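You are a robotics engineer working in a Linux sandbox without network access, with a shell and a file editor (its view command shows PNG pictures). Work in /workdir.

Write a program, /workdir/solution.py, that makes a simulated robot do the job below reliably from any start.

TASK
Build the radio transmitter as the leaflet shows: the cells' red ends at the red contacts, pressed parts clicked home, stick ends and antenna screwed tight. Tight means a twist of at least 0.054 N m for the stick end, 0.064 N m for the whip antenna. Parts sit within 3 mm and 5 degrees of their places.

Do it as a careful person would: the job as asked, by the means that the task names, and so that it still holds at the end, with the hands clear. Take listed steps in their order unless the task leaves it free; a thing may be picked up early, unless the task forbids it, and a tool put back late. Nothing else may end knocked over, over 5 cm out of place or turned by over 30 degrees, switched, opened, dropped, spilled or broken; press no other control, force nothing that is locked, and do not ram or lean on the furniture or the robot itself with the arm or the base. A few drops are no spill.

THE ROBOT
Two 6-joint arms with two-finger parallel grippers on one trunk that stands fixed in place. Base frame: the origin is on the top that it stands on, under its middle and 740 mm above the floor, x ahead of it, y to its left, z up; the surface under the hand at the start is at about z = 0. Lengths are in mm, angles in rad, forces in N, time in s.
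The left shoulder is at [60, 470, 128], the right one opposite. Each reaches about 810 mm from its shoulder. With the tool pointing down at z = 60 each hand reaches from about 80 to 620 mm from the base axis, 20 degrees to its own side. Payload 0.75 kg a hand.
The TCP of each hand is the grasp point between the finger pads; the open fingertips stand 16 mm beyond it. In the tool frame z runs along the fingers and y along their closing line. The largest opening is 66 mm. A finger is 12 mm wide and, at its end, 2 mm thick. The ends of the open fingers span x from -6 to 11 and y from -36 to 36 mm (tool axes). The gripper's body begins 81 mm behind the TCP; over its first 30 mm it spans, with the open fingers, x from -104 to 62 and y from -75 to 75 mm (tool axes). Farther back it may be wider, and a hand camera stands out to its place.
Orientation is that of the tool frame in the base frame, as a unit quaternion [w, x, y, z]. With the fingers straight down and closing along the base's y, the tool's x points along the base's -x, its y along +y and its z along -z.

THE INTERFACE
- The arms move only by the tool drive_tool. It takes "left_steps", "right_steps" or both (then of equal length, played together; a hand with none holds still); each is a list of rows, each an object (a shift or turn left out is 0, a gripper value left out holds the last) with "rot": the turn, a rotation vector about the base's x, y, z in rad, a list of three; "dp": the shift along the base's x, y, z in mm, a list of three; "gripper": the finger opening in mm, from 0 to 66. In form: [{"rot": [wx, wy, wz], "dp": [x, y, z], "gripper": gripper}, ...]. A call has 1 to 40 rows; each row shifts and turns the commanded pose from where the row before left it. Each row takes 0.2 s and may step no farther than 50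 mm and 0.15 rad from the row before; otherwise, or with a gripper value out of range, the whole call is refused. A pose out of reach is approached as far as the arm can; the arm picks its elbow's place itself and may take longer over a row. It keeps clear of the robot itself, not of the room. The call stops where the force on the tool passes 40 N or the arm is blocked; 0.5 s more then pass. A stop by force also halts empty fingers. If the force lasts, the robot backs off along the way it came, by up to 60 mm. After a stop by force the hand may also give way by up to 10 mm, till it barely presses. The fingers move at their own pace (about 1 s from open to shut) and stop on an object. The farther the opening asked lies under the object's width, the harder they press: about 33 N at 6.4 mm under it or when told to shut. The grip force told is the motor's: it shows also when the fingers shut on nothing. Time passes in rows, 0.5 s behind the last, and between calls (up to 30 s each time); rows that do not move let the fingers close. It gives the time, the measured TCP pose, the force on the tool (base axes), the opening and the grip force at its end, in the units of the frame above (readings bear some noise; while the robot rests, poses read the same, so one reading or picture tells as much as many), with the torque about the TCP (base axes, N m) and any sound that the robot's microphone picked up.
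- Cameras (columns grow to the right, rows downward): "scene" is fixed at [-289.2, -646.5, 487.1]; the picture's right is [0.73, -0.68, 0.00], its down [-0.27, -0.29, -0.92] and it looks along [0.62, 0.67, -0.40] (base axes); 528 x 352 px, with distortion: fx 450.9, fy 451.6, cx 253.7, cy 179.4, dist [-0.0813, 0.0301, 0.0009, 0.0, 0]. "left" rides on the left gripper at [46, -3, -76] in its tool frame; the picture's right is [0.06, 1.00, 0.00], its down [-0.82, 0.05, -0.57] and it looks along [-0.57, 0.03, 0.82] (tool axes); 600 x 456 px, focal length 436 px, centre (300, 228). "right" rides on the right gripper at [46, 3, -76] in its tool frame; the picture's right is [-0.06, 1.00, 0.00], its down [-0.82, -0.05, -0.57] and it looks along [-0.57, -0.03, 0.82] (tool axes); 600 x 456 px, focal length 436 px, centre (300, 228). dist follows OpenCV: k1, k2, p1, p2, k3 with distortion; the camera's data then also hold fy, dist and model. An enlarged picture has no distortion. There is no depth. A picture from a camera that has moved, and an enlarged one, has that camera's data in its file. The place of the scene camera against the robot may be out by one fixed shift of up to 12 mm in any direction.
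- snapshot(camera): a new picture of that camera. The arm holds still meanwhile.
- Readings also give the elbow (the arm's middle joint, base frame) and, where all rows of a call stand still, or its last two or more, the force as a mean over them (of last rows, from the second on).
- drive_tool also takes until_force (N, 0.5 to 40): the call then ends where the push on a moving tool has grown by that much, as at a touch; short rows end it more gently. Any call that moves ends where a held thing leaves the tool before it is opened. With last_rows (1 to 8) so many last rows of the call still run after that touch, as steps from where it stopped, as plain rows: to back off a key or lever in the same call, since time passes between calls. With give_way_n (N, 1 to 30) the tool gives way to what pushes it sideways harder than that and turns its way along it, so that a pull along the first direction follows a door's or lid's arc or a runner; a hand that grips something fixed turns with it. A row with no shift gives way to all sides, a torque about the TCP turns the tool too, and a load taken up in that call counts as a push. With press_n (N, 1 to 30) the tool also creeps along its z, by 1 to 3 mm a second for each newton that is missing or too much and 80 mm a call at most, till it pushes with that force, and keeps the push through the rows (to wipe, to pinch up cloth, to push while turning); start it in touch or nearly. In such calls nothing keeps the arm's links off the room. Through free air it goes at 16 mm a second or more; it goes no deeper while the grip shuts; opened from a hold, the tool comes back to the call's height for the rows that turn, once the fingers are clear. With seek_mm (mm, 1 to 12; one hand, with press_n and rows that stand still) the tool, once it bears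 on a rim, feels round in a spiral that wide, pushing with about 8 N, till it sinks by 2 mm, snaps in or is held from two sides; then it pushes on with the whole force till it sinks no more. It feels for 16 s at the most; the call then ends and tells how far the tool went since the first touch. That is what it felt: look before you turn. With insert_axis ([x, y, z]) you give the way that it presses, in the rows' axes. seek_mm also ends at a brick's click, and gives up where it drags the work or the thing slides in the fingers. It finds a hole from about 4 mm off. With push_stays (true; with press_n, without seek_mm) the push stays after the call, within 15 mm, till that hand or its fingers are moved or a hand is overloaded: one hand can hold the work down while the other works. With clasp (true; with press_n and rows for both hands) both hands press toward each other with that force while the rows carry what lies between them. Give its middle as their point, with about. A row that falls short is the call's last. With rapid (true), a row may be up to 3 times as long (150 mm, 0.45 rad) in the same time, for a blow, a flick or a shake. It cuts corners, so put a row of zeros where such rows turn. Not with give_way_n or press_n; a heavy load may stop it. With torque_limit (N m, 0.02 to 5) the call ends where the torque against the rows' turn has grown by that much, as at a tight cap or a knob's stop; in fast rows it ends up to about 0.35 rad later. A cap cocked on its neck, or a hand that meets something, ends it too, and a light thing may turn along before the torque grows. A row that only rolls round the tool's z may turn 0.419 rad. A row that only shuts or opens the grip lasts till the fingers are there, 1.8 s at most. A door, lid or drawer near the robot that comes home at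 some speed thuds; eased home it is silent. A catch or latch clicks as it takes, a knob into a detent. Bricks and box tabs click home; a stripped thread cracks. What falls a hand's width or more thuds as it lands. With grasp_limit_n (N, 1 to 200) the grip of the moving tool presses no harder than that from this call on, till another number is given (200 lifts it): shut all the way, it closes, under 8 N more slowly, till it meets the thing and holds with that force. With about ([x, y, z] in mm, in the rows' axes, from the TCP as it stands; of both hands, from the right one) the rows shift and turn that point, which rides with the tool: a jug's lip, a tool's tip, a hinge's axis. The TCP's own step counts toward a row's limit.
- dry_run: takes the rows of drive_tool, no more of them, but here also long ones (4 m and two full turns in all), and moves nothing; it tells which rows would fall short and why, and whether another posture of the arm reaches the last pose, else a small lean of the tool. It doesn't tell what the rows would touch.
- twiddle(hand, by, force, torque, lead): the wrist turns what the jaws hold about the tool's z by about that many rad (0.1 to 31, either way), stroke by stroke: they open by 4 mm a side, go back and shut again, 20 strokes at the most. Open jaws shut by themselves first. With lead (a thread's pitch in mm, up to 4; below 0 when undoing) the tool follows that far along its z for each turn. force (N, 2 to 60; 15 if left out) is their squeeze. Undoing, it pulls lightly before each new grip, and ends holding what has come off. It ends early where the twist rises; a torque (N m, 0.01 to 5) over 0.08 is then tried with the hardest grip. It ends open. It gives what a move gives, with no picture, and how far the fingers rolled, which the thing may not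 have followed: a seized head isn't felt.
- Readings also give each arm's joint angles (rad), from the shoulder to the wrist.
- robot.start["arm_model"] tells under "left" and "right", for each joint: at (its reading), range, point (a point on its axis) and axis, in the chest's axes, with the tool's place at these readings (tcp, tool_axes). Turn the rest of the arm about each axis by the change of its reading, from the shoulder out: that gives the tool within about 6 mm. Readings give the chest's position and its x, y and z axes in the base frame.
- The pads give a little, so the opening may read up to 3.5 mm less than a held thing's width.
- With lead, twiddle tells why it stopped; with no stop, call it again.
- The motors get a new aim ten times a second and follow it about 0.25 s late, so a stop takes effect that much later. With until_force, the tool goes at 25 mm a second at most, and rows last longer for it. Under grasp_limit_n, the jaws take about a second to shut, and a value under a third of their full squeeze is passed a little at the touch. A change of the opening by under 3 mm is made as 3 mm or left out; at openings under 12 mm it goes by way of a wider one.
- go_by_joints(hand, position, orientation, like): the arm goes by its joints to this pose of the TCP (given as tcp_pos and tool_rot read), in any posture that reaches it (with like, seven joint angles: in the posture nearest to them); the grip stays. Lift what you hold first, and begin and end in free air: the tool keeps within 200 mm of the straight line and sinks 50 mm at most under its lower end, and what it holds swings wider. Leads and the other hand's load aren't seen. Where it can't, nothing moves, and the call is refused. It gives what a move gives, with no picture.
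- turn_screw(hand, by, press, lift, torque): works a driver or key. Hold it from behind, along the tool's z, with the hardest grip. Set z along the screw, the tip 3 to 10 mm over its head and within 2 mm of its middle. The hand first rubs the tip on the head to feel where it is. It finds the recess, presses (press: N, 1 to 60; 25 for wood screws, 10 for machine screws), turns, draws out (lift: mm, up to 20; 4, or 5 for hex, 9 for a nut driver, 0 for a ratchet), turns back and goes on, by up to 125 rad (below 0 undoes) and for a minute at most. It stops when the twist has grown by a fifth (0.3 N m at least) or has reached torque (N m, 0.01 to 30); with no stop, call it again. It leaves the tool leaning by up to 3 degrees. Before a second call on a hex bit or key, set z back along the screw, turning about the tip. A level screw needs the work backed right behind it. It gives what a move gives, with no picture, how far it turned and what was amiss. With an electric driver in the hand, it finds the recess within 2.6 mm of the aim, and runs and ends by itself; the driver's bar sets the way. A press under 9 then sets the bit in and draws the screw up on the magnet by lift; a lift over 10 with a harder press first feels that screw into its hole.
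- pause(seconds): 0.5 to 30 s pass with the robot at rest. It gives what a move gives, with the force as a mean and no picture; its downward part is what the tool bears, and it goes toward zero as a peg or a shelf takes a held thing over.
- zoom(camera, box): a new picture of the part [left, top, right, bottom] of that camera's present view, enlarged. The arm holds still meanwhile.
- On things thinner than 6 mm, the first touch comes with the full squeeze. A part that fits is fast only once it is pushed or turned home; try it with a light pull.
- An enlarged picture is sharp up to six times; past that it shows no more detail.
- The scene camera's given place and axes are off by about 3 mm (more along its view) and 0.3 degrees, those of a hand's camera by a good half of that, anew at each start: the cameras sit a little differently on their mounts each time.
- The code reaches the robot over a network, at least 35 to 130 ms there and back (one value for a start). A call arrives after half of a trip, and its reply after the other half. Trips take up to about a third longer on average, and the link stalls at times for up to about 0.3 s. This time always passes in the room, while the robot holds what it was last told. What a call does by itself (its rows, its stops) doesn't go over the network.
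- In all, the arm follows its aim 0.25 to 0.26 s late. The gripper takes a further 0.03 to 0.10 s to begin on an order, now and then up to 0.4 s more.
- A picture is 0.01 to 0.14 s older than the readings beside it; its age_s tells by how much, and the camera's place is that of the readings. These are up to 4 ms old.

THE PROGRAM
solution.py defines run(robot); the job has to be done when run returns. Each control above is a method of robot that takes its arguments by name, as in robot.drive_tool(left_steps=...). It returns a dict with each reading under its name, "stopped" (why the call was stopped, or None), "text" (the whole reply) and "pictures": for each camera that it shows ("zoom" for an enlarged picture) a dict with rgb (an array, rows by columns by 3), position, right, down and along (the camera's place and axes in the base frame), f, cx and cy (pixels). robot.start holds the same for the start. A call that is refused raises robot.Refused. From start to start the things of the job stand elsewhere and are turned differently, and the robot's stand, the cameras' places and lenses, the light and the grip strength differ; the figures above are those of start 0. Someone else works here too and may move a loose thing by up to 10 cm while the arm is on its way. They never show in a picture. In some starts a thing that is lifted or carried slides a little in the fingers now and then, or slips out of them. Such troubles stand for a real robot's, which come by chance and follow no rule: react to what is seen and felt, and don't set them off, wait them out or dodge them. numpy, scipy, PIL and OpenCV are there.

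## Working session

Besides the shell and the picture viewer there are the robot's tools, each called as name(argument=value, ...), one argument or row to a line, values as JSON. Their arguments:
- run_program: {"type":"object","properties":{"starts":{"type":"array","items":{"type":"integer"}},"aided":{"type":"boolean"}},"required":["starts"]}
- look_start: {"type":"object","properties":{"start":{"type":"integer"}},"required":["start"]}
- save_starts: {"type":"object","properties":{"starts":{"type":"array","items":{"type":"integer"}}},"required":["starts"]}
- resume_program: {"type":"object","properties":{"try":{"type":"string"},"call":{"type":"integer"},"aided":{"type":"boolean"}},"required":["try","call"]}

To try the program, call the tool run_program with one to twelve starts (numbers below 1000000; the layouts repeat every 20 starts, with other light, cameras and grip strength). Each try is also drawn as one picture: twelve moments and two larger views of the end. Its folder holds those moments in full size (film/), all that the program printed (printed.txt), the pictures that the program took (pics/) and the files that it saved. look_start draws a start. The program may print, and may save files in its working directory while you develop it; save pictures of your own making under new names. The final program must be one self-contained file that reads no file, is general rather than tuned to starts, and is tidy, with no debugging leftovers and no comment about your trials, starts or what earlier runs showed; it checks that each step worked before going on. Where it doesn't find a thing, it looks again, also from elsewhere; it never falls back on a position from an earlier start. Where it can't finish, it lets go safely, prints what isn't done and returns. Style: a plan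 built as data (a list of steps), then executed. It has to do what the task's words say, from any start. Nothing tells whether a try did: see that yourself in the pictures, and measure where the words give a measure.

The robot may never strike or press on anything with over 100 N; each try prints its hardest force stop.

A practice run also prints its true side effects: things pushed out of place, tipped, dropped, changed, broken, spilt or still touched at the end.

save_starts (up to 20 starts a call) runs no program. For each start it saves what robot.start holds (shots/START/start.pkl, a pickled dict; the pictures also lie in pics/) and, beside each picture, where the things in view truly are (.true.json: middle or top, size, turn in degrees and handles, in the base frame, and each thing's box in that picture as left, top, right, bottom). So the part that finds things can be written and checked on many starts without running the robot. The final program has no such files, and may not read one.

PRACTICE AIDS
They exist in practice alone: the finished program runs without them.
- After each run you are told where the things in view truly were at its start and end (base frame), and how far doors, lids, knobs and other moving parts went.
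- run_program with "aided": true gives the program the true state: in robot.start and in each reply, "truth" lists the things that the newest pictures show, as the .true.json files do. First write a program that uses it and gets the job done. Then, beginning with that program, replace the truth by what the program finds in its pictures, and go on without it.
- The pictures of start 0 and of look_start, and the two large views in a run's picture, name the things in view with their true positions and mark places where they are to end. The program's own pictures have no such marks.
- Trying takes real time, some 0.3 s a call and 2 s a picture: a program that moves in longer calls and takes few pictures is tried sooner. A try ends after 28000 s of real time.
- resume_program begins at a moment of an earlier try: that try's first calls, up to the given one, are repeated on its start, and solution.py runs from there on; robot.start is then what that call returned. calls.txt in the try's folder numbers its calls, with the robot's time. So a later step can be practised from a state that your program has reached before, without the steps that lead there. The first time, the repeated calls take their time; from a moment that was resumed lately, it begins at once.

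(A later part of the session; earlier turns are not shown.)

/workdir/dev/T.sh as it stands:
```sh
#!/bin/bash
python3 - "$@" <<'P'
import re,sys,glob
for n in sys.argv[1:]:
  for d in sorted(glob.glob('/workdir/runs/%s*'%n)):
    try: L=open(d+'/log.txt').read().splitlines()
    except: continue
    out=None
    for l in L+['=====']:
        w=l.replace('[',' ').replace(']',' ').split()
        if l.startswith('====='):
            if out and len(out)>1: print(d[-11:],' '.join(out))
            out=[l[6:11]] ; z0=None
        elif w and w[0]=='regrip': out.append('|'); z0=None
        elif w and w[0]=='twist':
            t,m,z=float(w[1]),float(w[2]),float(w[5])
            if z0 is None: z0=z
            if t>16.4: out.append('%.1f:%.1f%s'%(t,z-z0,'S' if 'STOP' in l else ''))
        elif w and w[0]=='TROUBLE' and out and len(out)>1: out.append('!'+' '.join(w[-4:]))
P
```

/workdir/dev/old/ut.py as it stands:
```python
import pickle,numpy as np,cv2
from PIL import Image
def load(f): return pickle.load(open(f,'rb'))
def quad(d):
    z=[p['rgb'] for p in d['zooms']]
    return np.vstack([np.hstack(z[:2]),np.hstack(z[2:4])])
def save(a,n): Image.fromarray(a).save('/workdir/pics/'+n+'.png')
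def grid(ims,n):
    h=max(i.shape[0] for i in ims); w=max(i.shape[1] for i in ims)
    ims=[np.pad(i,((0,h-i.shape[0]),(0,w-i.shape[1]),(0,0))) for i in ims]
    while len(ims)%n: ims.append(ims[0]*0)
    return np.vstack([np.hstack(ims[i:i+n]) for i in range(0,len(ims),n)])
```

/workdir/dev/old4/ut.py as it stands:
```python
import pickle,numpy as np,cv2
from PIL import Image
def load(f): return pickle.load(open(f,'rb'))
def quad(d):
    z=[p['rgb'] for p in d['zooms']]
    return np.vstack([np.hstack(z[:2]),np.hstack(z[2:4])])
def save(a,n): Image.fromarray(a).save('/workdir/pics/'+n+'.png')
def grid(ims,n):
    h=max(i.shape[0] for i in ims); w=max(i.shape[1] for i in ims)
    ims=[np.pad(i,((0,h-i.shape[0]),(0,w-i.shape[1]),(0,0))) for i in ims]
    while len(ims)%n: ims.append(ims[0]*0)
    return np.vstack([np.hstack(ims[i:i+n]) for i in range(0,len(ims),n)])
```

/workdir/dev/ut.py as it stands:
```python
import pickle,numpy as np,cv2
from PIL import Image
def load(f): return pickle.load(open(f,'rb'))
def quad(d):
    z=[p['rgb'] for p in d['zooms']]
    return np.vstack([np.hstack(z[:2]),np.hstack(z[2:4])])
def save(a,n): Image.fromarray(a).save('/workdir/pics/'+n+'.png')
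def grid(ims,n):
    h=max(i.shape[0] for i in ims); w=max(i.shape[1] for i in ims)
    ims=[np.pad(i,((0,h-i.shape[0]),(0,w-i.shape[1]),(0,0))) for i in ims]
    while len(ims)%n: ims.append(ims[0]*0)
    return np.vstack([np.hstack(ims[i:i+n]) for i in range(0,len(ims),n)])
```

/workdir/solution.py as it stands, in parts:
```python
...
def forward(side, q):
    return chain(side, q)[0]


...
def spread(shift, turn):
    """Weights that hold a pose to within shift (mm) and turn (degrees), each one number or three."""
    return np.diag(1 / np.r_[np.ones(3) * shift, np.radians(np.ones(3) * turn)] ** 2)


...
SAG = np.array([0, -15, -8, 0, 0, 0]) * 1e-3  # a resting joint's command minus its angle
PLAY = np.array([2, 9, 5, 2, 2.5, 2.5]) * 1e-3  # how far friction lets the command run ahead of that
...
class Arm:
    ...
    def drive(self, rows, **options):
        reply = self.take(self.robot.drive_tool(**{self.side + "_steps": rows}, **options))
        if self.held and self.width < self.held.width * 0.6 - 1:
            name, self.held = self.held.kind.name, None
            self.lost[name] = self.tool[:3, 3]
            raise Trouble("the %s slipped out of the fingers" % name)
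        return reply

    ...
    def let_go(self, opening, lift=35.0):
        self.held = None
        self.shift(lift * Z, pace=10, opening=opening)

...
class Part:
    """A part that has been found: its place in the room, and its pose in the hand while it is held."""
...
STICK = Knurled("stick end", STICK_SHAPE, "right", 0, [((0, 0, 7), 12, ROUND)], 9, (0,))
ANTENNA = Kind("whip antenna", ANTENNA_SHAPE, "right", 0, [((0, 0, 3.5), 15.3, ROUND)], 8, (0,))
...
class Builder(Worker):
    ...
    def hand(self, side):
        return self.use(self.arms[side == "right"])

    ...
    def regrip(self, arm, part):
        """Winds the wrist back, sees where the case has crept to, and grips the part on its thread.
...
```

View /workdir/pics/b.png

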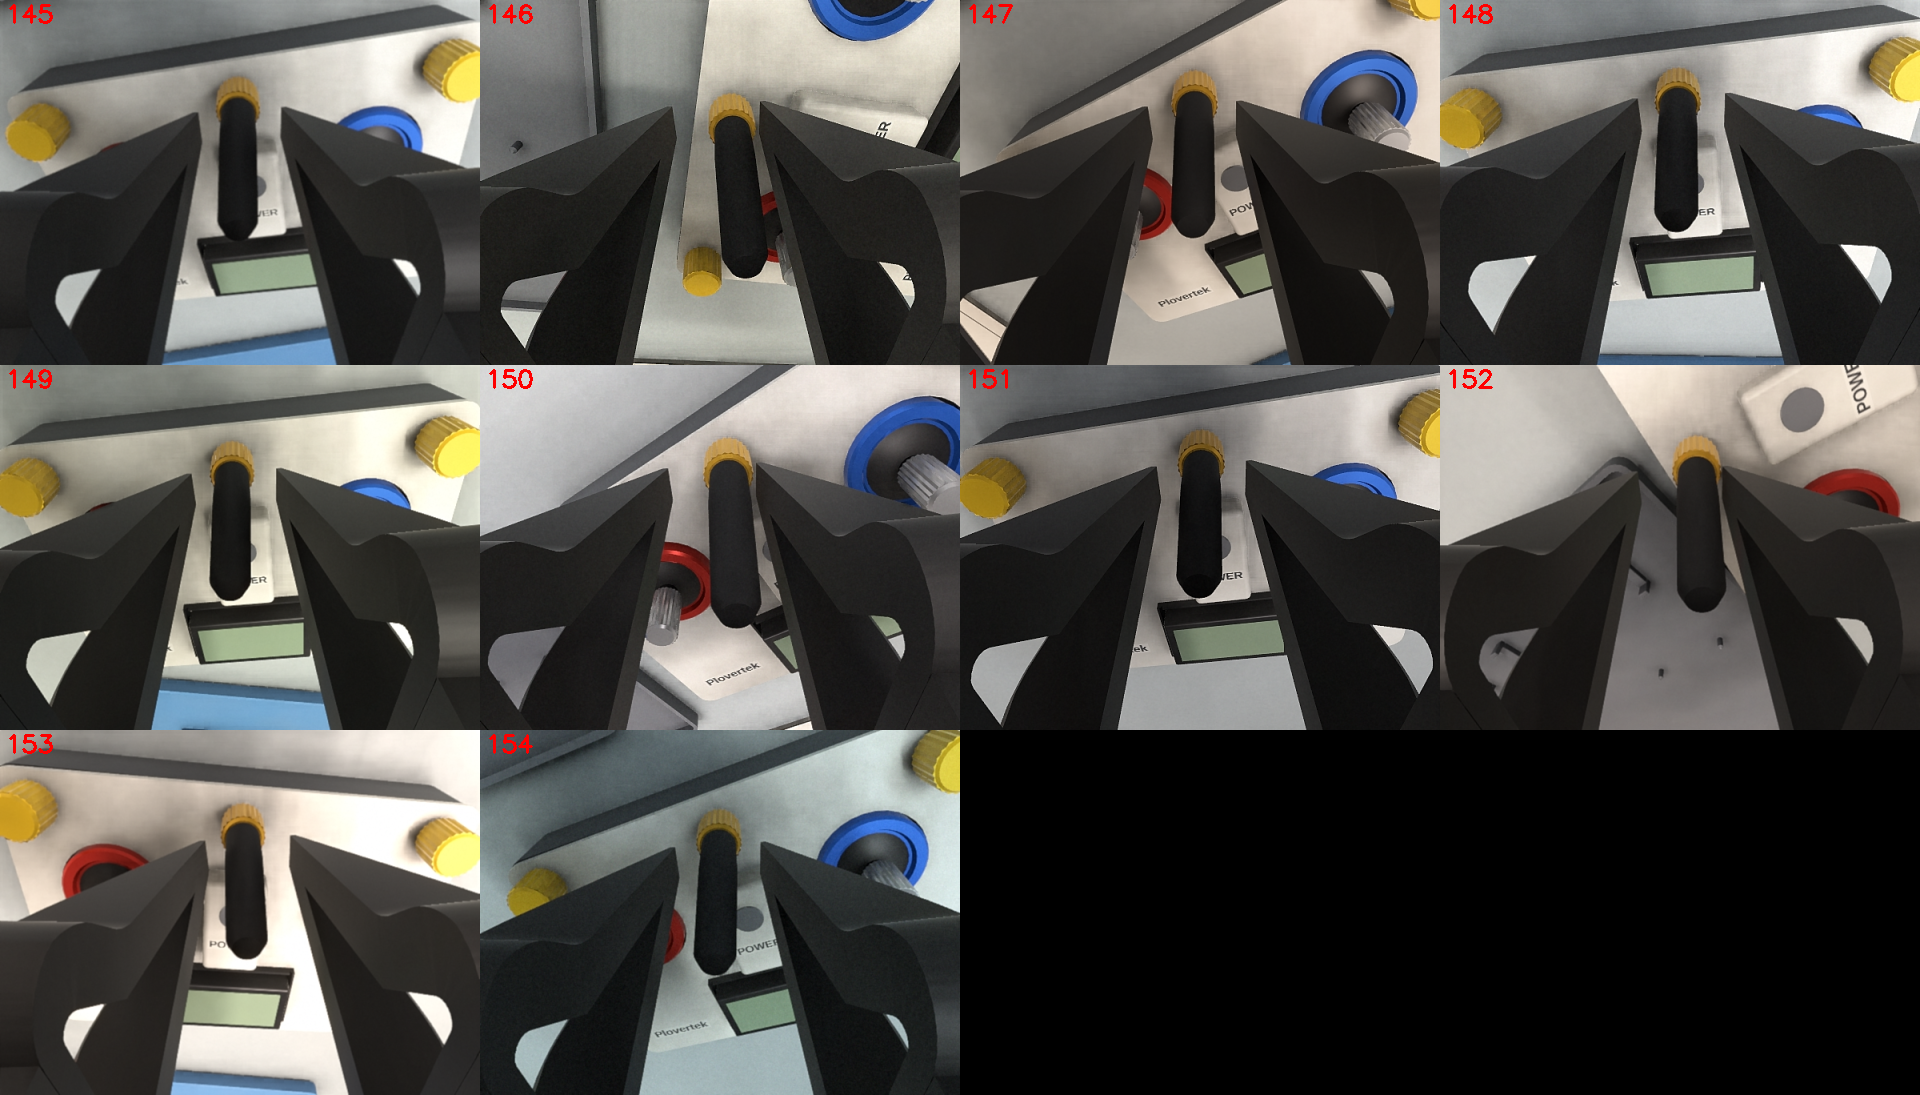

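View /workdir/pics/a.png

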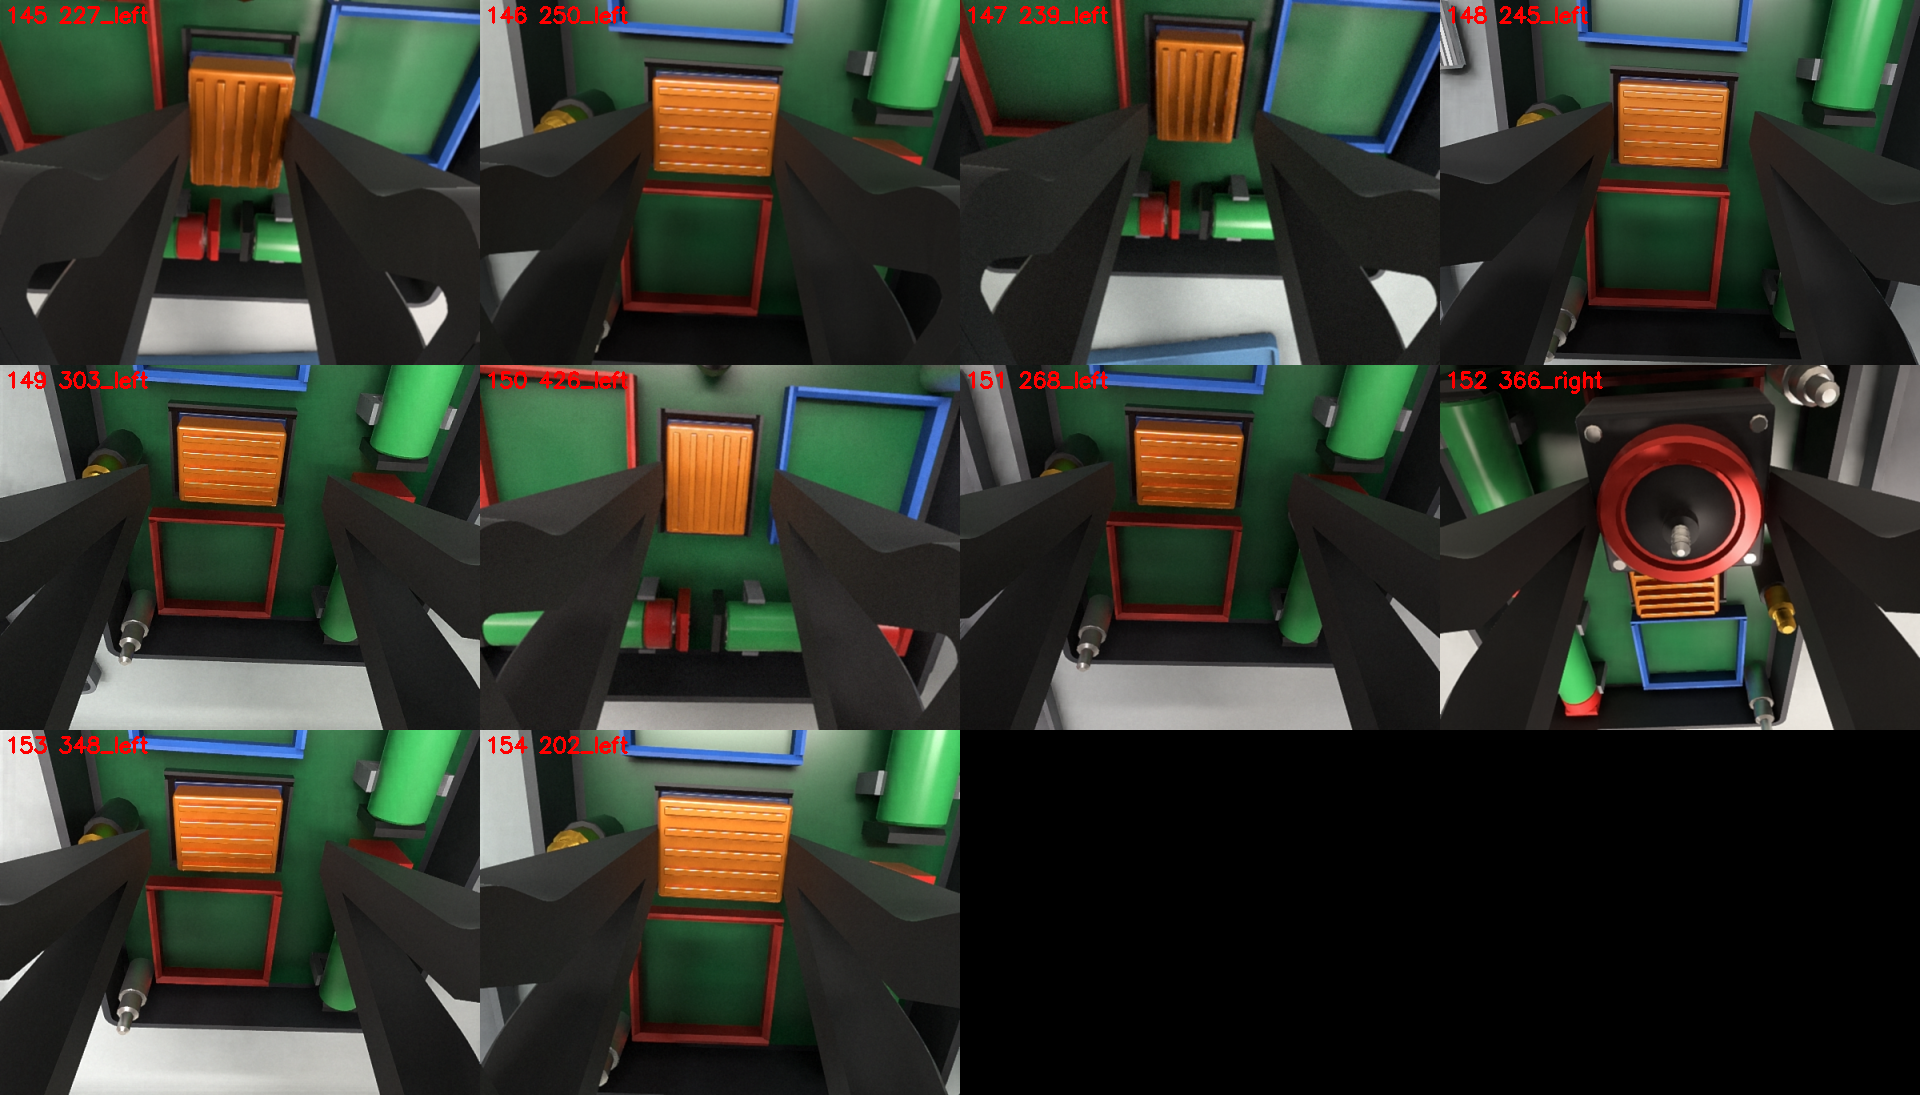

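```bash
cd /workdir/dev; ls ../runs/063_start151/pics | grep png | sort -n | tail -14 | tr '\n' ' '; echo; ls ../runs/063_start152/pics | grep png | sort -n | awk -F_ '$1>560' | tr '\n' ' '; cat sheet.py; python3 - <<'E'
import glob, os, cv2, numpy as np
fs = sorted(glob.glob('/workdir/runs/063_start151/pics/*_right.png'), key=lambda f: int(os.path.basename(f).split('_')[0]))[-8:]
t = []
for f in fs:
    im = cv2.resize(cv2.imread(f), (480, 365), interpolation=cv2.INTER_AREA); cv2.putText(im, os.path.basename(f), (5, 22), 0, 0.7, (0, 0, 255), 2); t.append(im)
cv2.imwrite('/workdir/pics/a.png', np.vstack([np.hstack(t[:4]), np.hstack(t[4:])]))
E
```

```text
834_zoom.png 837_zoom.png 846_zoom.png 847_right.png 851_zoom.png 852_right.png 867_right.png 868_zoom.png 870_right.png 884_right.png 897_right.png 911_right.png 924_right.png 925_zoom.png 
562_zoom.png 563_right.png 568_zoom.png 569_right.png 571_zoom.png 572_right.png 576_zoom.png 577_right.png 598_right.png 599_zoom.png 602_zoom.png 605_zoom.png 615_zoom.png 616_right.png 620_zoom.png 621_right.png 636_right.png 637_zoom.png 640_zoom.png 642_zoom.png 645_zoom.png 655_zoom.png 656_right.png 660_zoom.png 661_right.png 680_right.png 681_zoom.png 683_right.png 697_right.png 710_right.png 724_right.png 741_right.png 744_right.png 745_right.png 746_zoom.png 749_right.png 760_right.png 761_zoom.png 764_right.png 766_right.png 768_right.png 771_right.png 773_right.png 775_right.png 777_zoom.png 779_zoom.png 782_zoom.png 791_zoom.png 792_right.png 796_zoom.png 797_right.png 818_right.png 819_zoom.png 821_right.png 834_right.png 848_right.png 861_right.png 874_right.png 875_zoom.png 879_zoom.png 882_zoom.png 891_zoom.png 892_right.png 896_zoom.png 897_right.png 911_right.png 912_zoom.png 914_right.png 928_right.png 941_right.png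 954_right.png 968_right.png 969_zoom.png import sys,glob,cv2,numpy as np
from ut import grid
d=sys.argv[1]; n=int(sys.argv[2]); sc=float(sys.argv[3]); ims=[]
for k in sys.argv[4:]:
    for f in sorted(glob.glob(f'{d}/o{int(k):03d}_*.jpg') if k.isdigit() else glob.glob(f'{d}/{k}')):
        im=cv2.resize(cv2.imread(f),None,fx=sc,fy=sc,interpolation=cv2.INTER_AREA); cv2.putText(im,f.split('/')[-1][:-4],(4,14),0,.5,(0,0,255),1); ims.append(im)
cv2.imwrite('/workdir/pics/a.png',grid(ims,n))
```

View /workdir/pics/a.png

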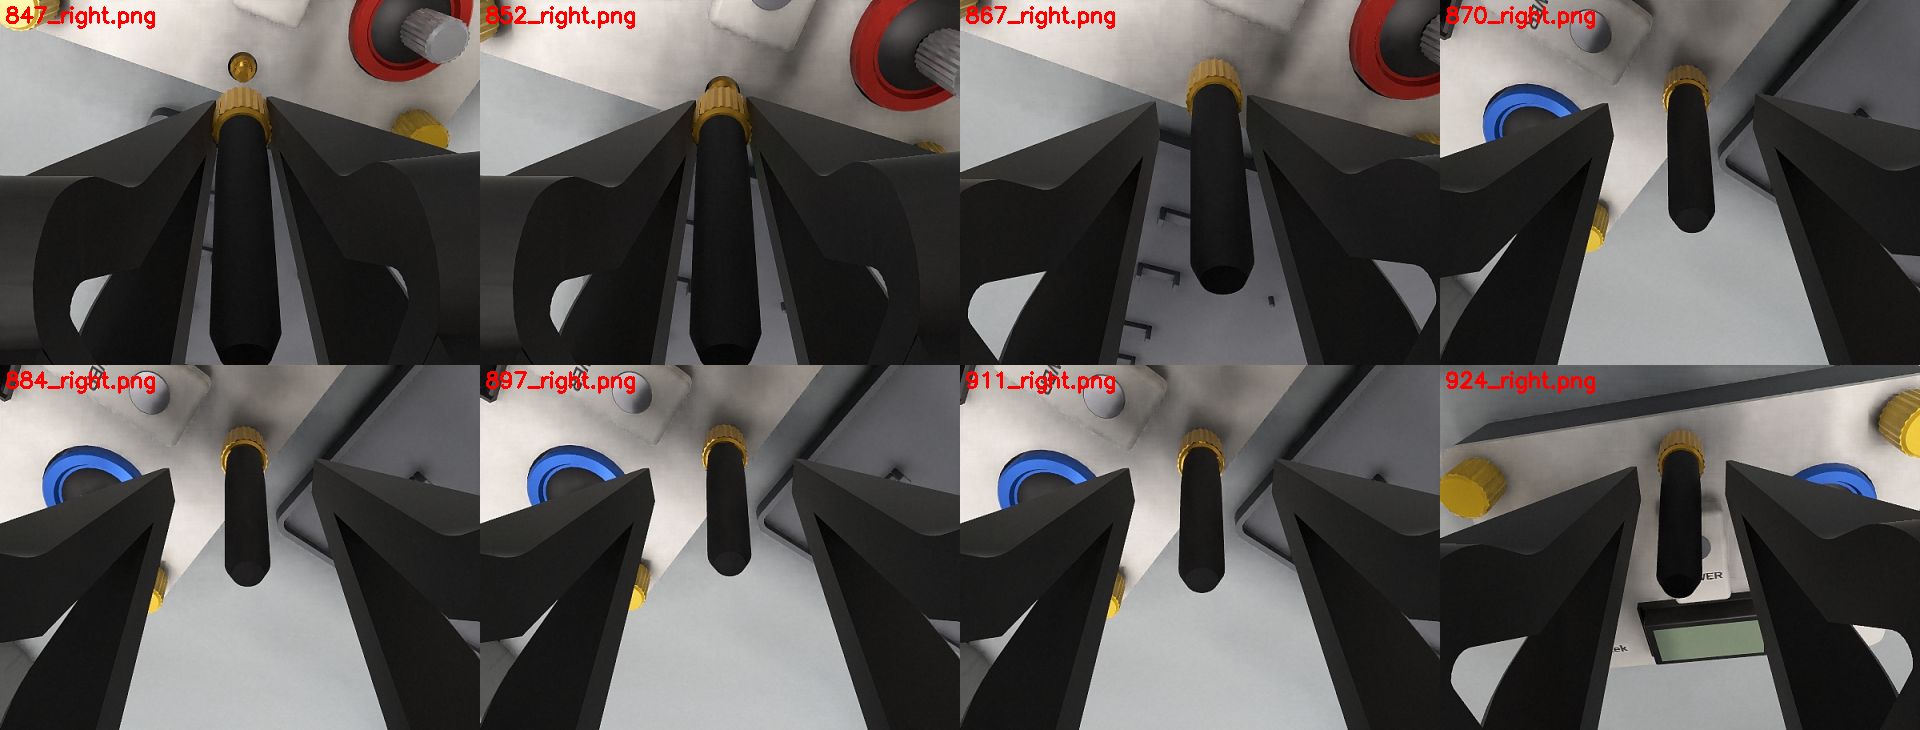

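```bash
cd /workdir/dev; python3 sheet.py ../runs/063_start152 4 0.8 pics/710_right.png pics/724_right.png pics/741_right.png pics/744_right.png pics/746_zoom.png pics/749_right.png pics/760_right.png pics/761_zoom.png; sed -n 675,720p ../runs/063_start152/calls.txt | tr '\n' ';'
```

```text
675 731.2 s drive_tool;676 731.9 s drive_tool;677 733.3 s drive_tool;678 734.2 s drive_tool;679 737.4 s drive_tool;680 739.7 s drive_tool;681 742.9 s drive_tool;682 746.0 s drive_tool;683 748.4 s drive_tool;684 750.7 s drive_tool;685 751.7 s drive_tool;686 754.8 s drive_tool;687 759.1 s drive_tool;688 759.2 s snapshot;689 760.4 s drive_tool;690 764.1 s drive_tool;691 764.2 s snapshot;692 764.5 s snapshot;693 764.6 s zoom;694 768.4 s drive_tool;695 769.3 s drive_tool;696 769.4 s snapshot;697 770.6 s drive_tool;698 771.5 s drive_tool;699 772.3 s drive_tool;700 773.0 s drive_tool;701 774.4 s drive_tool;702 775.3 s drive_tool;703 777.2 s drive_tool;704 778.2 s drive_tool;705 779.2 s drive_tool;706 780.9 s drive_tool;707 781.0 s snapshot;708 781.1 s zoom;709 782.1 s drive_tool;710 785.2 s drive_tool;711 785.3 s snapshot;712 787.2 s drive_tool;713 787.3 s snapshot;714 788.9 s drive_tool;715 788.9 s snapshot;716 790.9 s drive_tool;717 790.9 s snapshot;718 792.7 s drive_tool;719 792.7 s snapshot;720 794.3 s drive_tool;
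```

View /workdir/pics/a.png

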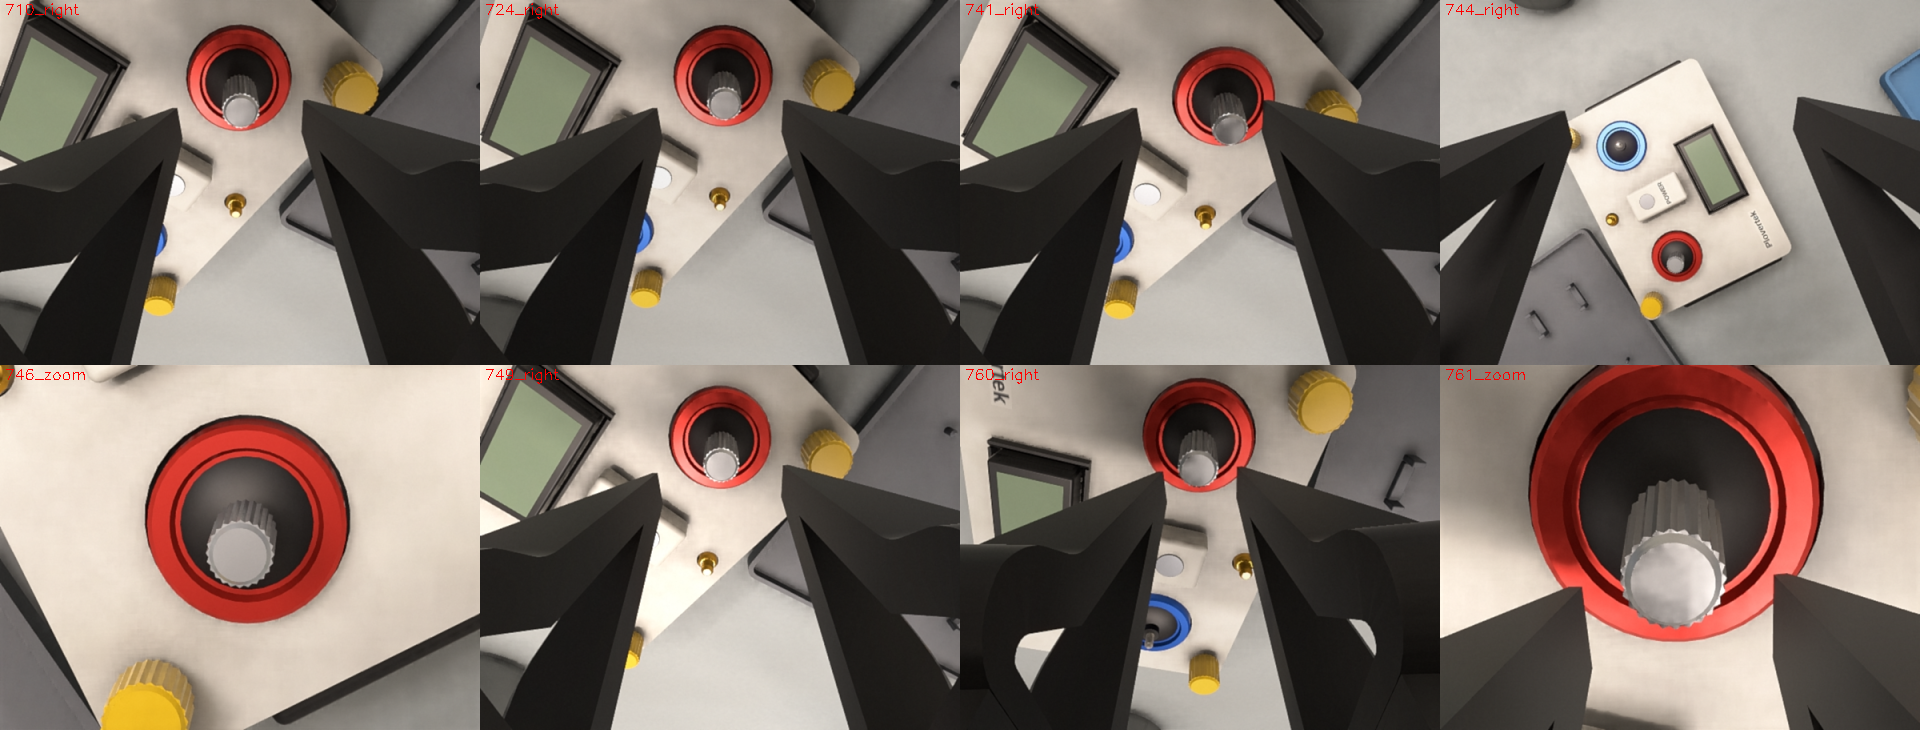

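```bash
cd /workdir/dev; ./T.sh 061 | cut -c1-200; grep -H "STATE 15" ../runs/061_start*/log.txt; cat b.sh devtools.py
```

```text
61_start125 first | | | | 17.1:0.0 17.9:-0.2 18.6:-0.5S 18.8:-0.6S
61_start125 secon | | | | 17.1:0.0 17.9:-0.4 18.6:-0.4S 19.4:-1.0S
61_start125 whip  | | | | 17.0:0.0 17.9:-0.1 18.4:-0.2S 18.5:-0.3S
61_start126 first | | | | 17.0:0.0 17.9:-0.2 18.8:-2.4 19.7:-4.1
61_start126 secon | | | | 17.0:0.0 17.9:0.0 18.8:-0.6 19.7:-2.0 20.6:-3.4
61_start126 whip  | | | | 17.1:0.0 17.9:-0.0 18.8:-0.3 18.9:-0.5S 18.9:-0.6S
61_start128 first | | | | 17.0:0.0 17.9:-0.3 18.6:-0.6S 19.3:-0.8S
61_start128 secon | | | | 17.0:0.0 17.9:-0.3 18.8:-0.3 19.7:-1.8 20.6:-4.1
61_start128 whip  | | | | 17.1:0.0 17.9:-0.1 18.6:-0.2S 18.6:-0.2S
61_start129 first | | | | 17.0:0.0 17.9:-0.0 18.7:-0.0S 18.7:-0.1S
61_start129 secon | | | | 17.0:0.0 17.9:-0.0 18.8:-0.4 19.7:-1.8 20.6:-4.0
61_start129 whip  | | | | 17.1:0.0 17.9:-0.1 18.4:-0.4S 18.4:-0.4S
61_start131 first | | | | 17.1:0.0 17.9:0.2 18.8:-0.0S 18.9:-0.5S
61_start131 secon | | | | 17.1:0.0 17.9:0.2 18.6:-0.2S 18.7:-0.3S
61_start131 whip  | | | | 17.1:0.0 17.9:-0.3 18.5:-0.1S 18.5:-0.1S
61_start133 first | | | | 17.1:0.0 18.0:0.1 18.5:-0.6S 18.5:-0.6S
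61_start133 secon | | | | 17.1:0.0 17.9:-0.1 18.8:-0.3 19.7:-2.0 20.6:-3.8
61_start133 whip  | | | | 17.1:0.0 17.9:-0.3 18.5:-0.4S 18.6:-0.5S
61_start134 first | | | | 17.1:0.0 18.0:-0.1 18.5:-0.1S 18.5:-0.1S
61_start134 secon | | | | 17.1:0.0 18.0:-0.0 18.7:-0.3S 18.8:-0.4S
61_start134 whip  | | | | 17.1:0.0 18.0:0.0 18.9:-0.2 18.9:-0.4S 18.9:-0.5S
../runs/061_start125/log.txt:STATE 15 call 1107
../runs/061_start126/log.txt:STATE 15 call 1012
../runs/061_start128/log.txt:STATE 15 call 1161
../runs/061_start129/log.txt:STATE 15 call 1081
../runs/061_start131/log.txt:STATE 15 call 990
../runs/061_start133/log.txt:STATE 15 call 1014
../runs/061_start134/log.txt:STATE 15 call 1065
#!/bin/bash
# b.sh [state.pkl] [hack]
cd /workdir/dev; printf "RESUME = '%s'  # dev\nHACK = '%s'  # dev\n" "$1" "$2" > resume.py; ./mk.sh geom.py kin.py fit.py shapes.py arm.py find.py parts.py bench.py devtools.py work.py resume.py job.py; cd ..; python3 -c "import solution"
def save_overlay(view, solids, found, tag, n=[0]):  # dev
    if not LOG: return  # dev
    pic = view.picture; im = view.data["rgb"].copy(); n[0] += 1  # dev
    P, N, a, b = outline(solids, found.at, pic, view.blinds, 5)  # dev
    if len(P):  # dev
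        px = pic.project(apply(found.at, P)); sh, st = match(pic, px, N, a, b, 2.5)  # dev
        for p, s, t in zip(px, sh, st): cv2.circle(im, (int(p[0]), int(p[1])), 1, (0, 255, 255) if (t > 0.05 and abs(s) < 1.0 + pic.f / 1500) else (255, 0, 255), -1)  # dev
    cv2.imwrite("o%03d_%s.jpg" % (n[0], tag), im[..., ::-1]); note("      pic", n[0])  # dev
class Counted:  # dev
    t = 0  # dev
    def __init__(s, robot): s.r, s.n, s.start, s.Refused, s.last = robot, 0, robot.start, robot.Refused, robot.start  # dev
    def __getattr__(s, name):  # dev
        def call(**k):  # dev
            s.n += 1; s.last = getattr(s.r, name)(**k); s.t = s.last.get("time", s.t)  # dev
            for side in "left", "right":  # dev
                rows = k.get(side + "_steps")  # dev
                if rows: print(s.n, "line", LOG[0].tell(), side, len(rows), "dp", sum(np.array(r.get("dp", (0, 0, 0.))) for r in rows), "rot", sum(np.array(r.get("rot", (0, 0, 0.))) for r in rows) * 57.3, {a: b for a, b in k.items() if "steps" not in a and a != "about"}, "->", s.last[side + "_tcp_pos"], s.last[side + "_contact_force"], s.last[side + "_joint angles"], s.t, file=open("rows.txt", "a"))  # dev
            return s.last  # dev
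        return call  # dev
def dump_state(b, tag, **more):  # dev
    if not LOG: return  # dev
    import io  # dev
    names = {id(v): k for k, v in globals().items() if isinstance(v, Kind)}; names[id(b.left.robot)] = "ROBOT"; names.update({id(v): "LY " + names[id(k)] for k, v in LYING.items()}); names.update({id(v): 'UP' for v in UPTURNED.values()})  # dev
    class P(pickle.Pickler):  # dev
        def persistent_id(s, o): return names.get(id(o)) or ("class " + o.__name__ if isinstance(o, type) and o.__name__ in globals() and o.__module__ == Kind.__module__ else None)  # dev
        def reducer_override(s, o):  # dev
            if type(o).__module__ == Kind.__module__ and not callable(o): return object.__new__, (type(o),), {k: v for k, v in o.__dict__.items() if k not in ("reply", "last", "data")}  # dev
            return NotImplemented  # dev
    keep = [(v, v.picture) for v in b.left.views+b.right.views]  # dev
    for v in b.left.views+b.right.views: v.picture = dict(rgb=np.uint8(v.picture.raw), f=v.picture.f, cx=v.picture.middle[0], cy=v.picture.middle[1])  # dev
    with open("state_%s.pkl" % tag, "wb") as f: P(f).dump((b, more))  # dev
    for v, p in keep: v.picture = p  # dev
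    note("STATE", tag, "call", b.left.robot.n)  # dev
def load_state(robot, path):  # dev
    class U(pickle.Unpickler):  # dev
        def persistent_load(s, k): return robot if k == "ROBOT" else LYING[globals()[k[3:]]] if k.startswith("LY ") else globals()[k.split()[-1]]  # dev
    b, more = U(open(path, "rb")).load()  # dev
    for v in b.left.views+b.right.views: v.data = v.picture; v.picture = Picture(v.picture)  # dev
    for a in b.arms: a.reply = robot.start  # dev
    b.forget()  # dev
    return b, more  # dev
```

```bash
cd /workdir/dev; cat > tight.py <<'E'
def undo_all(b):
    global ROLL_RANGE
    ROLL_RANGE = -0.8
    arm = b.hand("right")
    for kind in ANTENNA, STICK:
        for seat in b.mounted[kind]:
            part = Part(kind, b.case @ seat, spread(1, 1)); part.seat, part.width = seat, kind.grips[0][1]
            part.turned = 30
            b.regrip(arm, part)
            axis = forward(arm.side, arm.read + SAG + PLAY * arm.way)[:3, 2]
            about = list(forward(arm.side, arm.read)[:3, 0] * part.in_hand[0, 3])
            def series(n, step):
                q0, out = arm.reply["right_joint angles"][6], []
                for k in range(n):
                    r = arm.drive([{"rot": list(-axis * step)}, {}, {}], about=about)
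                    out.append((abs(r["right_joint angles"][6] - q0) * 1e3, r["right_torque"][2]))
                return np.array(out)
            print(kind.name, seat[:2, 3], "grip", arm.reply["right_finger_force"], "torque at rest", arm.reply["right_torque"])
            for name in "first", "free":
                s = series(30, 0.005)
                print("  ", name, "lag mrad", " ".join("%d" % round(5 * (k + 1) - v) for k, v in enumerate(s[:, 0])))
                print("  ", name, "torque  ", " ".join("%d" % round(100 * v) for v in s[:, 1]))
                if name == "first":
                    arm.drive([{"rot": list(-axis * 0.1)}] * 10 + [{}] * 2, about=about)
                    arm.drive([{"rot": list(axis * 0.02)}] + [{}] * 2, about=about)
            arm.let_go(part.width + 9, 35)
undo_all(BUILDER)
E
./b.sh /workdir/runs/061_start129/state_15.pkl 'globals()["BUILDER"] = builder; exec(open("/workdir/dev/tight.py").read(), globals())'; grep -n "^HACK\|^RESUME" ../solution.py
```

```text
1818:RESUME = '/workdir/runs/061_start129/state_15.pkl'  # dev
1819:HACK = 'globals()["BUILDER"] = builder; exec(open("/workdir/dev/tight.py").read(), globals())'  # dev
```

resume_program(
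  try="061_start129",
  call=1081,
)

```text
start 129: the program ran to its end; ended at 1578 s after 217 calls; force stops 0; side effects: none; picture: runs/064_start129/film.png
truly, at the start (base frame, mm): transmitter case middle [307.0, -17.0, 22.0], turned -5.0 degrees; red gimbal middle [371.0, -166.0, 28.0], turned -78.0 degrees; blue gimbal middle [388.0, -244.0, 28.0], turned -78.0 degrees; face plate middle [310.0, 242.0, 19.0], turned -110.0 degrees; screen middle [208.0, 302.0, 12.0], turned -107.0 degrees; radio module middle [184.0, 240.0, 14.0], turned -1.0 degrees; stick end middle [307.0, -118.0, 6.0], turned -79.0 degrees; trim knob middle [228.0, -209.0, 13.0], turned 95.0 degrees; round cell middle [171.0, -213.0, 9.0], turned -70.0 degrees; stick end middle [324.0, -235.0, 12.0], turned -132.0 degrees; trim knob middle [315.0, -185.0, 13.0], turned 142.0 degrees; round cell middle [174.0, -346.0, 9.0], turned 120.0 degrees; whip antenna middle [403.0, -309.0, 40.0], turned -78.0 degrees; transmitter leaflet middle [575.0, 10.0, 133.0], turned -89.0 degrees; face plate tray middle [270.0, 237.0, 7.0], turned -107.0 degrees; gimbal tray middle [317.0, -246.0, 8.0], turned -78.0 degrees
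truly, at the end (base frame, mm): transmitter case middle [251.0, -28.0, 22.0], turned 179.0 degrees; red gimbal middle [301.0, -48.0, 28.0], turned 90.0 degrees; blue gimbal middle [201.0, -47.0, 28.0], turned 90.0 degrees; face plate middle [251.0, -28.0, 36.0], turned 179.0 degrees; screen middle [252.0, 8.0, 39.0], turned -1.0 degrees; stick end middle [301.0, -48.0, 52.0], turned -161.0 degrees; trim knob middle [325.0, -83.0, 43.0], turned 117.0 degrees; stick end middle [201.0, -47.0, 52.0], turned 162.0 degrees; trim knob middle [177.0, -81.0, 43.0], turned -150.0 degrees; whip antenna middle [251.0, -82.0, 71.0], turned 6.0 degrees; face plate tray middle [269.0, 237.0, 7.0], turned -106.0 degrees; gimbal tray middle [313.0, -247.0, 8.0], turned -79.0 degrees
whip antenna [ 0. 54.] grip 32.8 torque at rest [-0.21, 0.05, 0.04]
   first lag mrad 5 6 9 14 14 17 10 13 18 20 25 2 2 7 0 6 11 16 0 7 12 15 15 18 4 7 0 2 7 8
   first torque   -8 -9 -12 -15 -16 -12 -13 -15 -12 -20 -20 -6 -1 -7 -8 -7 -15 -12 -11 -5 -9 -12 -14 -11 -5 -7 -3 -2 1 -6
   free lag mrad 5 6 8 8 13 4 9 8 10 11 16 9 2 7 9 12 5 10 11 14 7 10 3 8 1 6 7 11 10 3
   free torque   -6 0 -6 -3 -1 -5 -1 1 -1 -6 -4 -1 -3 0 0 1 -1 -2 -3 -4 -3 -3 -3 -1 -1 -1 -1 -1 -6 -3
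stick end [-50.  20.] grip 33.3 torque at rest [-0.15, 0.08, 0.02]
   first lag mrad 5 8 12 6 11 14 11 12 5 10 6 8 13 7 11 12 14 12 6 8 11 11 5 8 13 8 11 7 11 16
   first torque   0 -8 -5 -8 -8 -9 -4 -7 -7 -4 1 -2 -4 -5 -6 -4 -6 -8 1 -4 -3 -5 0 -6 -5 -5 -6 1 -2 -5
   free lag mrad 5 10 15 18 14 17 15 19 15 11 13 18 16 21 8 13 15 11 14 19 16 12 15 20 8 13 16 9 14 12
   free torque   4 2 1 -5 -2 -1 1 -5 -2 -3 -3 -5 -1 -6 -2 3 -1 0 -1 -5 -5 0 -5 -4 -1 -2 -3 -5 -6 1
stick end [50. 20.] grip 32.4 torque at rest [-0.22, 0.0, 0.0]
   first lag mrad 3 8 8 11 11 10 10 12 17 16 7 12 14 14 19 12 17 9 14 7 12 5 10 15 8 13 5 10 15 8
   first torque   -6 -3 -8 -6 -12 -12 -8 -10 -7 -17 -11 -8 -10 -15 -16 -13 -8 -15 -10 -12 -13 -11 -8 -18 -8 -10 -10 -12 -8 -10
   free lag mrad 3 8 8 13 11 9 7 12 10 9 7 12 10 8 4 9 7 10 8 4 9 6 2 7 5 3 8 13 9 9
   free torque   -2 -1 0 -2 2 -3 0 3 -1 -1 2 3 2 -2 1 -3 0 -4 -1 0 1 -2 -4 1 -6 0 -4 -5 -1 3
the transmitter is built
```

```bash
cd /workdir; cp dev/old3/final_062.py solution.py; grep -rli "crack\|strip" runs/*/log.txt runs/*/printed.txt 2>/dev/null | head -20; grep -rh "crack" runs/*/log.txt runs/*/printed.txt 2>/dev/null | sort | uniq -c | head; ls runs | sed 's/_start.*//' | uniq -c | tr '\n' ' '; grep -l "twiddle\|torque" dev/*.py dev/old*/*.py | head -30; grep -h "SAID" runs/061_start129/log.txt | sort | uniq -c | sort -rn | head -20
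```

```text
      1 002       1 003       1 004       1 005       3 006       2 007       1 008       1 009       1 010       1 011       1 012       4 013       1 014       1 015       1 016       1 017       1 018       1 019       1 020       1 021       1 022       1 023       1 024       1 025       1 026      12 027       1 028       1 029       1 030       1 031       1 032       2 033       1 034       6 035       1 036       6 037       1 038       1 039       9 040       1 041       1 043      10 044       1 045       1 046       1 047       1 048       1 049      10 050       1 051      10 052      10 053       1 054      10 055       1 056       1 057      10 058       1 059       1 060      10 061      10 062      10 063       1 064 dev/arm.py
dev/e6.py
dev/e8.py
dev/e9.py
dev/job.py
dev/k4.py
dev/k6.py
dev/tight.py
dev/old/arm.py
dev/old/e6.py
dev/old/e8.py
dev/old/e9.py
dev/old/k4.py
dev/old/k6.py
dev/old2/arm.py
dev/old2/job.py
dev/old3/arm.py
dev/old3/final_053.py
dev/old3/final_058.py
dev/old3/final_062.py
dev/old3/job.py
dev/old3/solution_052.py
dev/old4/arm.py
dev/old4/e6.py
dev/old4/e8.py
dev/old4/e9.py
dev/old4/job.py
dev/old4/k4.py
dev/old4/k6.py
      4    SAID right heard: snap
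      3    SAID left heard: snap
      2    SAID right stopped in row 5 (right hand): the force on the tool changed by as much as was asked; the commanded pose now lies on the row's line, as far along as t
      1    SAID right stopped in row 8 (right hand): the force on the tool changed by as much as was asked; the commanded pose now lies on the row's line, as far along as t
      1    SAID right stopped in row 7 (right hand): the torque grew by the amount asked; the commanded pose is now the measured one
      1    SAID right stopped in row 7 (right hand): the force on the tool changed by as much as was asked; the commanded pose now lies on the row's line, as far along as t
      1    SAID right stopped in row 6 (right hand): the torque grew by the amount asked; the commanded pose is now the measured one
      1    SAID right stopped in row 6 (right hand): the force on the tool changed by as much as was asked; the commanded pose now lies on the row's line, as far along as t
      1    SAID right stopped in row 3 (right hand): the torque grew by the amount asked; the commanded pose is now the measured one
      1    SAID right stopped in row 3 (right hand): the force on the tool changed by as much as was asked; the commanded pose now lies on the row's line, as far along as t
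      1    SAID right stopped in row 2 (right hand): the torque grew by the amount asked; the commanded pose is now the measured one
      1    SAID right stopped in row 10 (right hand): the force on the tool changed by as much as was asked; the commanded pose now lies on the row's line, as far along as 
```

```bash
cd /workdir; awk '/===== first stick/,/===== second stick/' runs/061_start129/log.txt | grep -v "down\|pic \|sight" | tail -32 | cut -c1-170; grep -n "torque_limit" runs/061_start129/rows.txt | head -5 | cut -c1-260
```

```text
   aim [  0.95   0.24 -14.74  -0.15  -0.45  -0.  ]
   press 0.22 5.7 [301.71 -45.9 ] [-2.7 -5.4  0.6] 11.1
   press 1.26 5.32 [302.35 -44.61] [-0.3 -0.8  2.2] 11.1
   press 0.72 2.38 [301.13 -45.17] [-2.4 -4.4  1.3] 11.1
   press 1.5 1.85 [301.66 -44.01] [0.6 1.8 3.8] 11.1
   press 2.08 0.43 [301.65 -44.64] [0.9 2.2 7.1] 11.1
   press 3.44 0.27 [301.74 -44.73] [ 2.9  3.6 10.6] 11.1
   press 5.37 0.26 [301.67 -44.79] [-1.6 -3.3  9.2] 11.1
   press 7.33 0.2 [301.61 -44.98] [-2.5 -4.7 10.4] 11.1
pressed 0.2 []
set 0.76 140 [-0.12 -0.49  0.65  0.31  0.05 -0.02]
regrip 11.1 [ 0.19  0.29  3.31  0.93 -0.98 -0.02]
   twist 1.79 -0.01 [297.54 -41.27  65.92] [3.4 6.3 9.2] 10.8 
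   twist 3.57 -0.01 [302.02 -43.65  65.36] [ 3.6  5.2 11.8] 10.8 
   twist 5.36 0.01 [298.91 -47.04  64.28] [2.9 3.  7. ] 10.8 
regrip 10.8 [-0.24  0.29 -0.65  0.59 -0.38  0.33]
   twist 7.15 0.05 [297.58 -41.34  62.7 ] [-2.  -3.7  6.1] 10.8 
   twist 8.94 0.01 [303.03 -43.23  62.02] [2.3 3.8 8.1] 10.8 
   twist 10.73 0.0 [299.18 -46.99  61.33] [ 2.9  3.9 12.2] 10.8 
regrip 10.8 [ 0.19 -0.23 -0.43  1.46 -0.89 -0.24]
   twist 12.51 -0.01 [297.63 -42.29  62.81] [-1.1 -2.9  7.4] 10.8 
   twist 14.31 0.0 [301.73 -44.22  61.87] [0.8 0.8 9. ] 10.8 
   twist 16.1 -0.02 [298.6  -47.17  60.92] [ 2.   5.4 10. ] 10.8 
regrip 10.8 [ 0.22  0.27 -0.9   0.33 -0.11  0.02]
   twist 17.0 0.0 [296.18 -43.54  61.87] [-0.5 -1.1  6.9] 10.8 
   twist 17.89 0.06 [297.58 -41.77  61.85] [-2.3 -3.6  7.1] 10.8 
   SAID right stopped in row 7 (right hand): the torque grew by the amount asked; the commanded pose is now the measured one
   twist 18.7 0.04 [299.89 -41.89  61.84] [-0.7 -0.5 -0.9] 10.8 STOP
   SAID right stopped in row 3 (right hand): the torque grew by the amount asked; the commanded pose is now the measured one
   twist 18.74 0.03 [299.82 -42.02  61.72] [-1.2 -2.3 -0.1] 10.8 STOP
set 0.8 149 [ 0.04  0.37  0.04 -0.15  0.33  0.03]
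===== second stick end real 1486 cpu 67 sim 1023.3 MB 329
661:856 line 44910 right 9 dp [0. 0. 0.] rot [  1.96  -0.56 -51.53] {'torque_limit': np.float64(0.074)} -> [299.8, -45.6, 59.8] [-0.5, -1.1, 6.9] [1.072, 0.524, 0.0, 1.384, -0.042, 1.222, -1.805] 1013.4
662:857 line 44974 right 9 dp [0. 0. 0.] rot [  1.94  -0.36 -51.53] {'torque_limit': np.float64(0.074)} -> [301.2, -43.9, 59.7] [-2.3, -3.6, 7.1] [1.07, 0.529, 0.0, 1.374, -0.037, 1.223, -0.909] 1016.6
663:858 line 45040 right 9 dp [0. 0. 0.] rot [  1.81  -0.13 -51.54] {'torque_limit': np.float64(0.074)} -> [303.5, -44.0, 59.6] [-0.7, -0.5, -0.9] [1.063, 0.534, 0.0, 1.365, -0.031, 1.23, -0.099] 1019.4
665:860 line 45234 right 9 dp [0. 0. 0.] rot [  1.75  -0.3  -51.54] {'torque_limit': np.float64(0.074)} -> [303.5, -44.2, 59.5] [-1.2, -2.3, -0.1] [1.065, 0.534, 0.0, 1.365, -0.033, 1.23, -0.066] 1021.5
743:953 line 50277 right 9 dp [0. 0. 0.] rot [  2.25   0.01 -51.52] {'torque_limit': np.float64(0.074)} -> [199.1, -44.4, 59.3] [-1.7, -5.2, 8.5] [1.274, 0.4, 0.0, 1.592, -0.047, 1.138, -1.803] 1136.9
```

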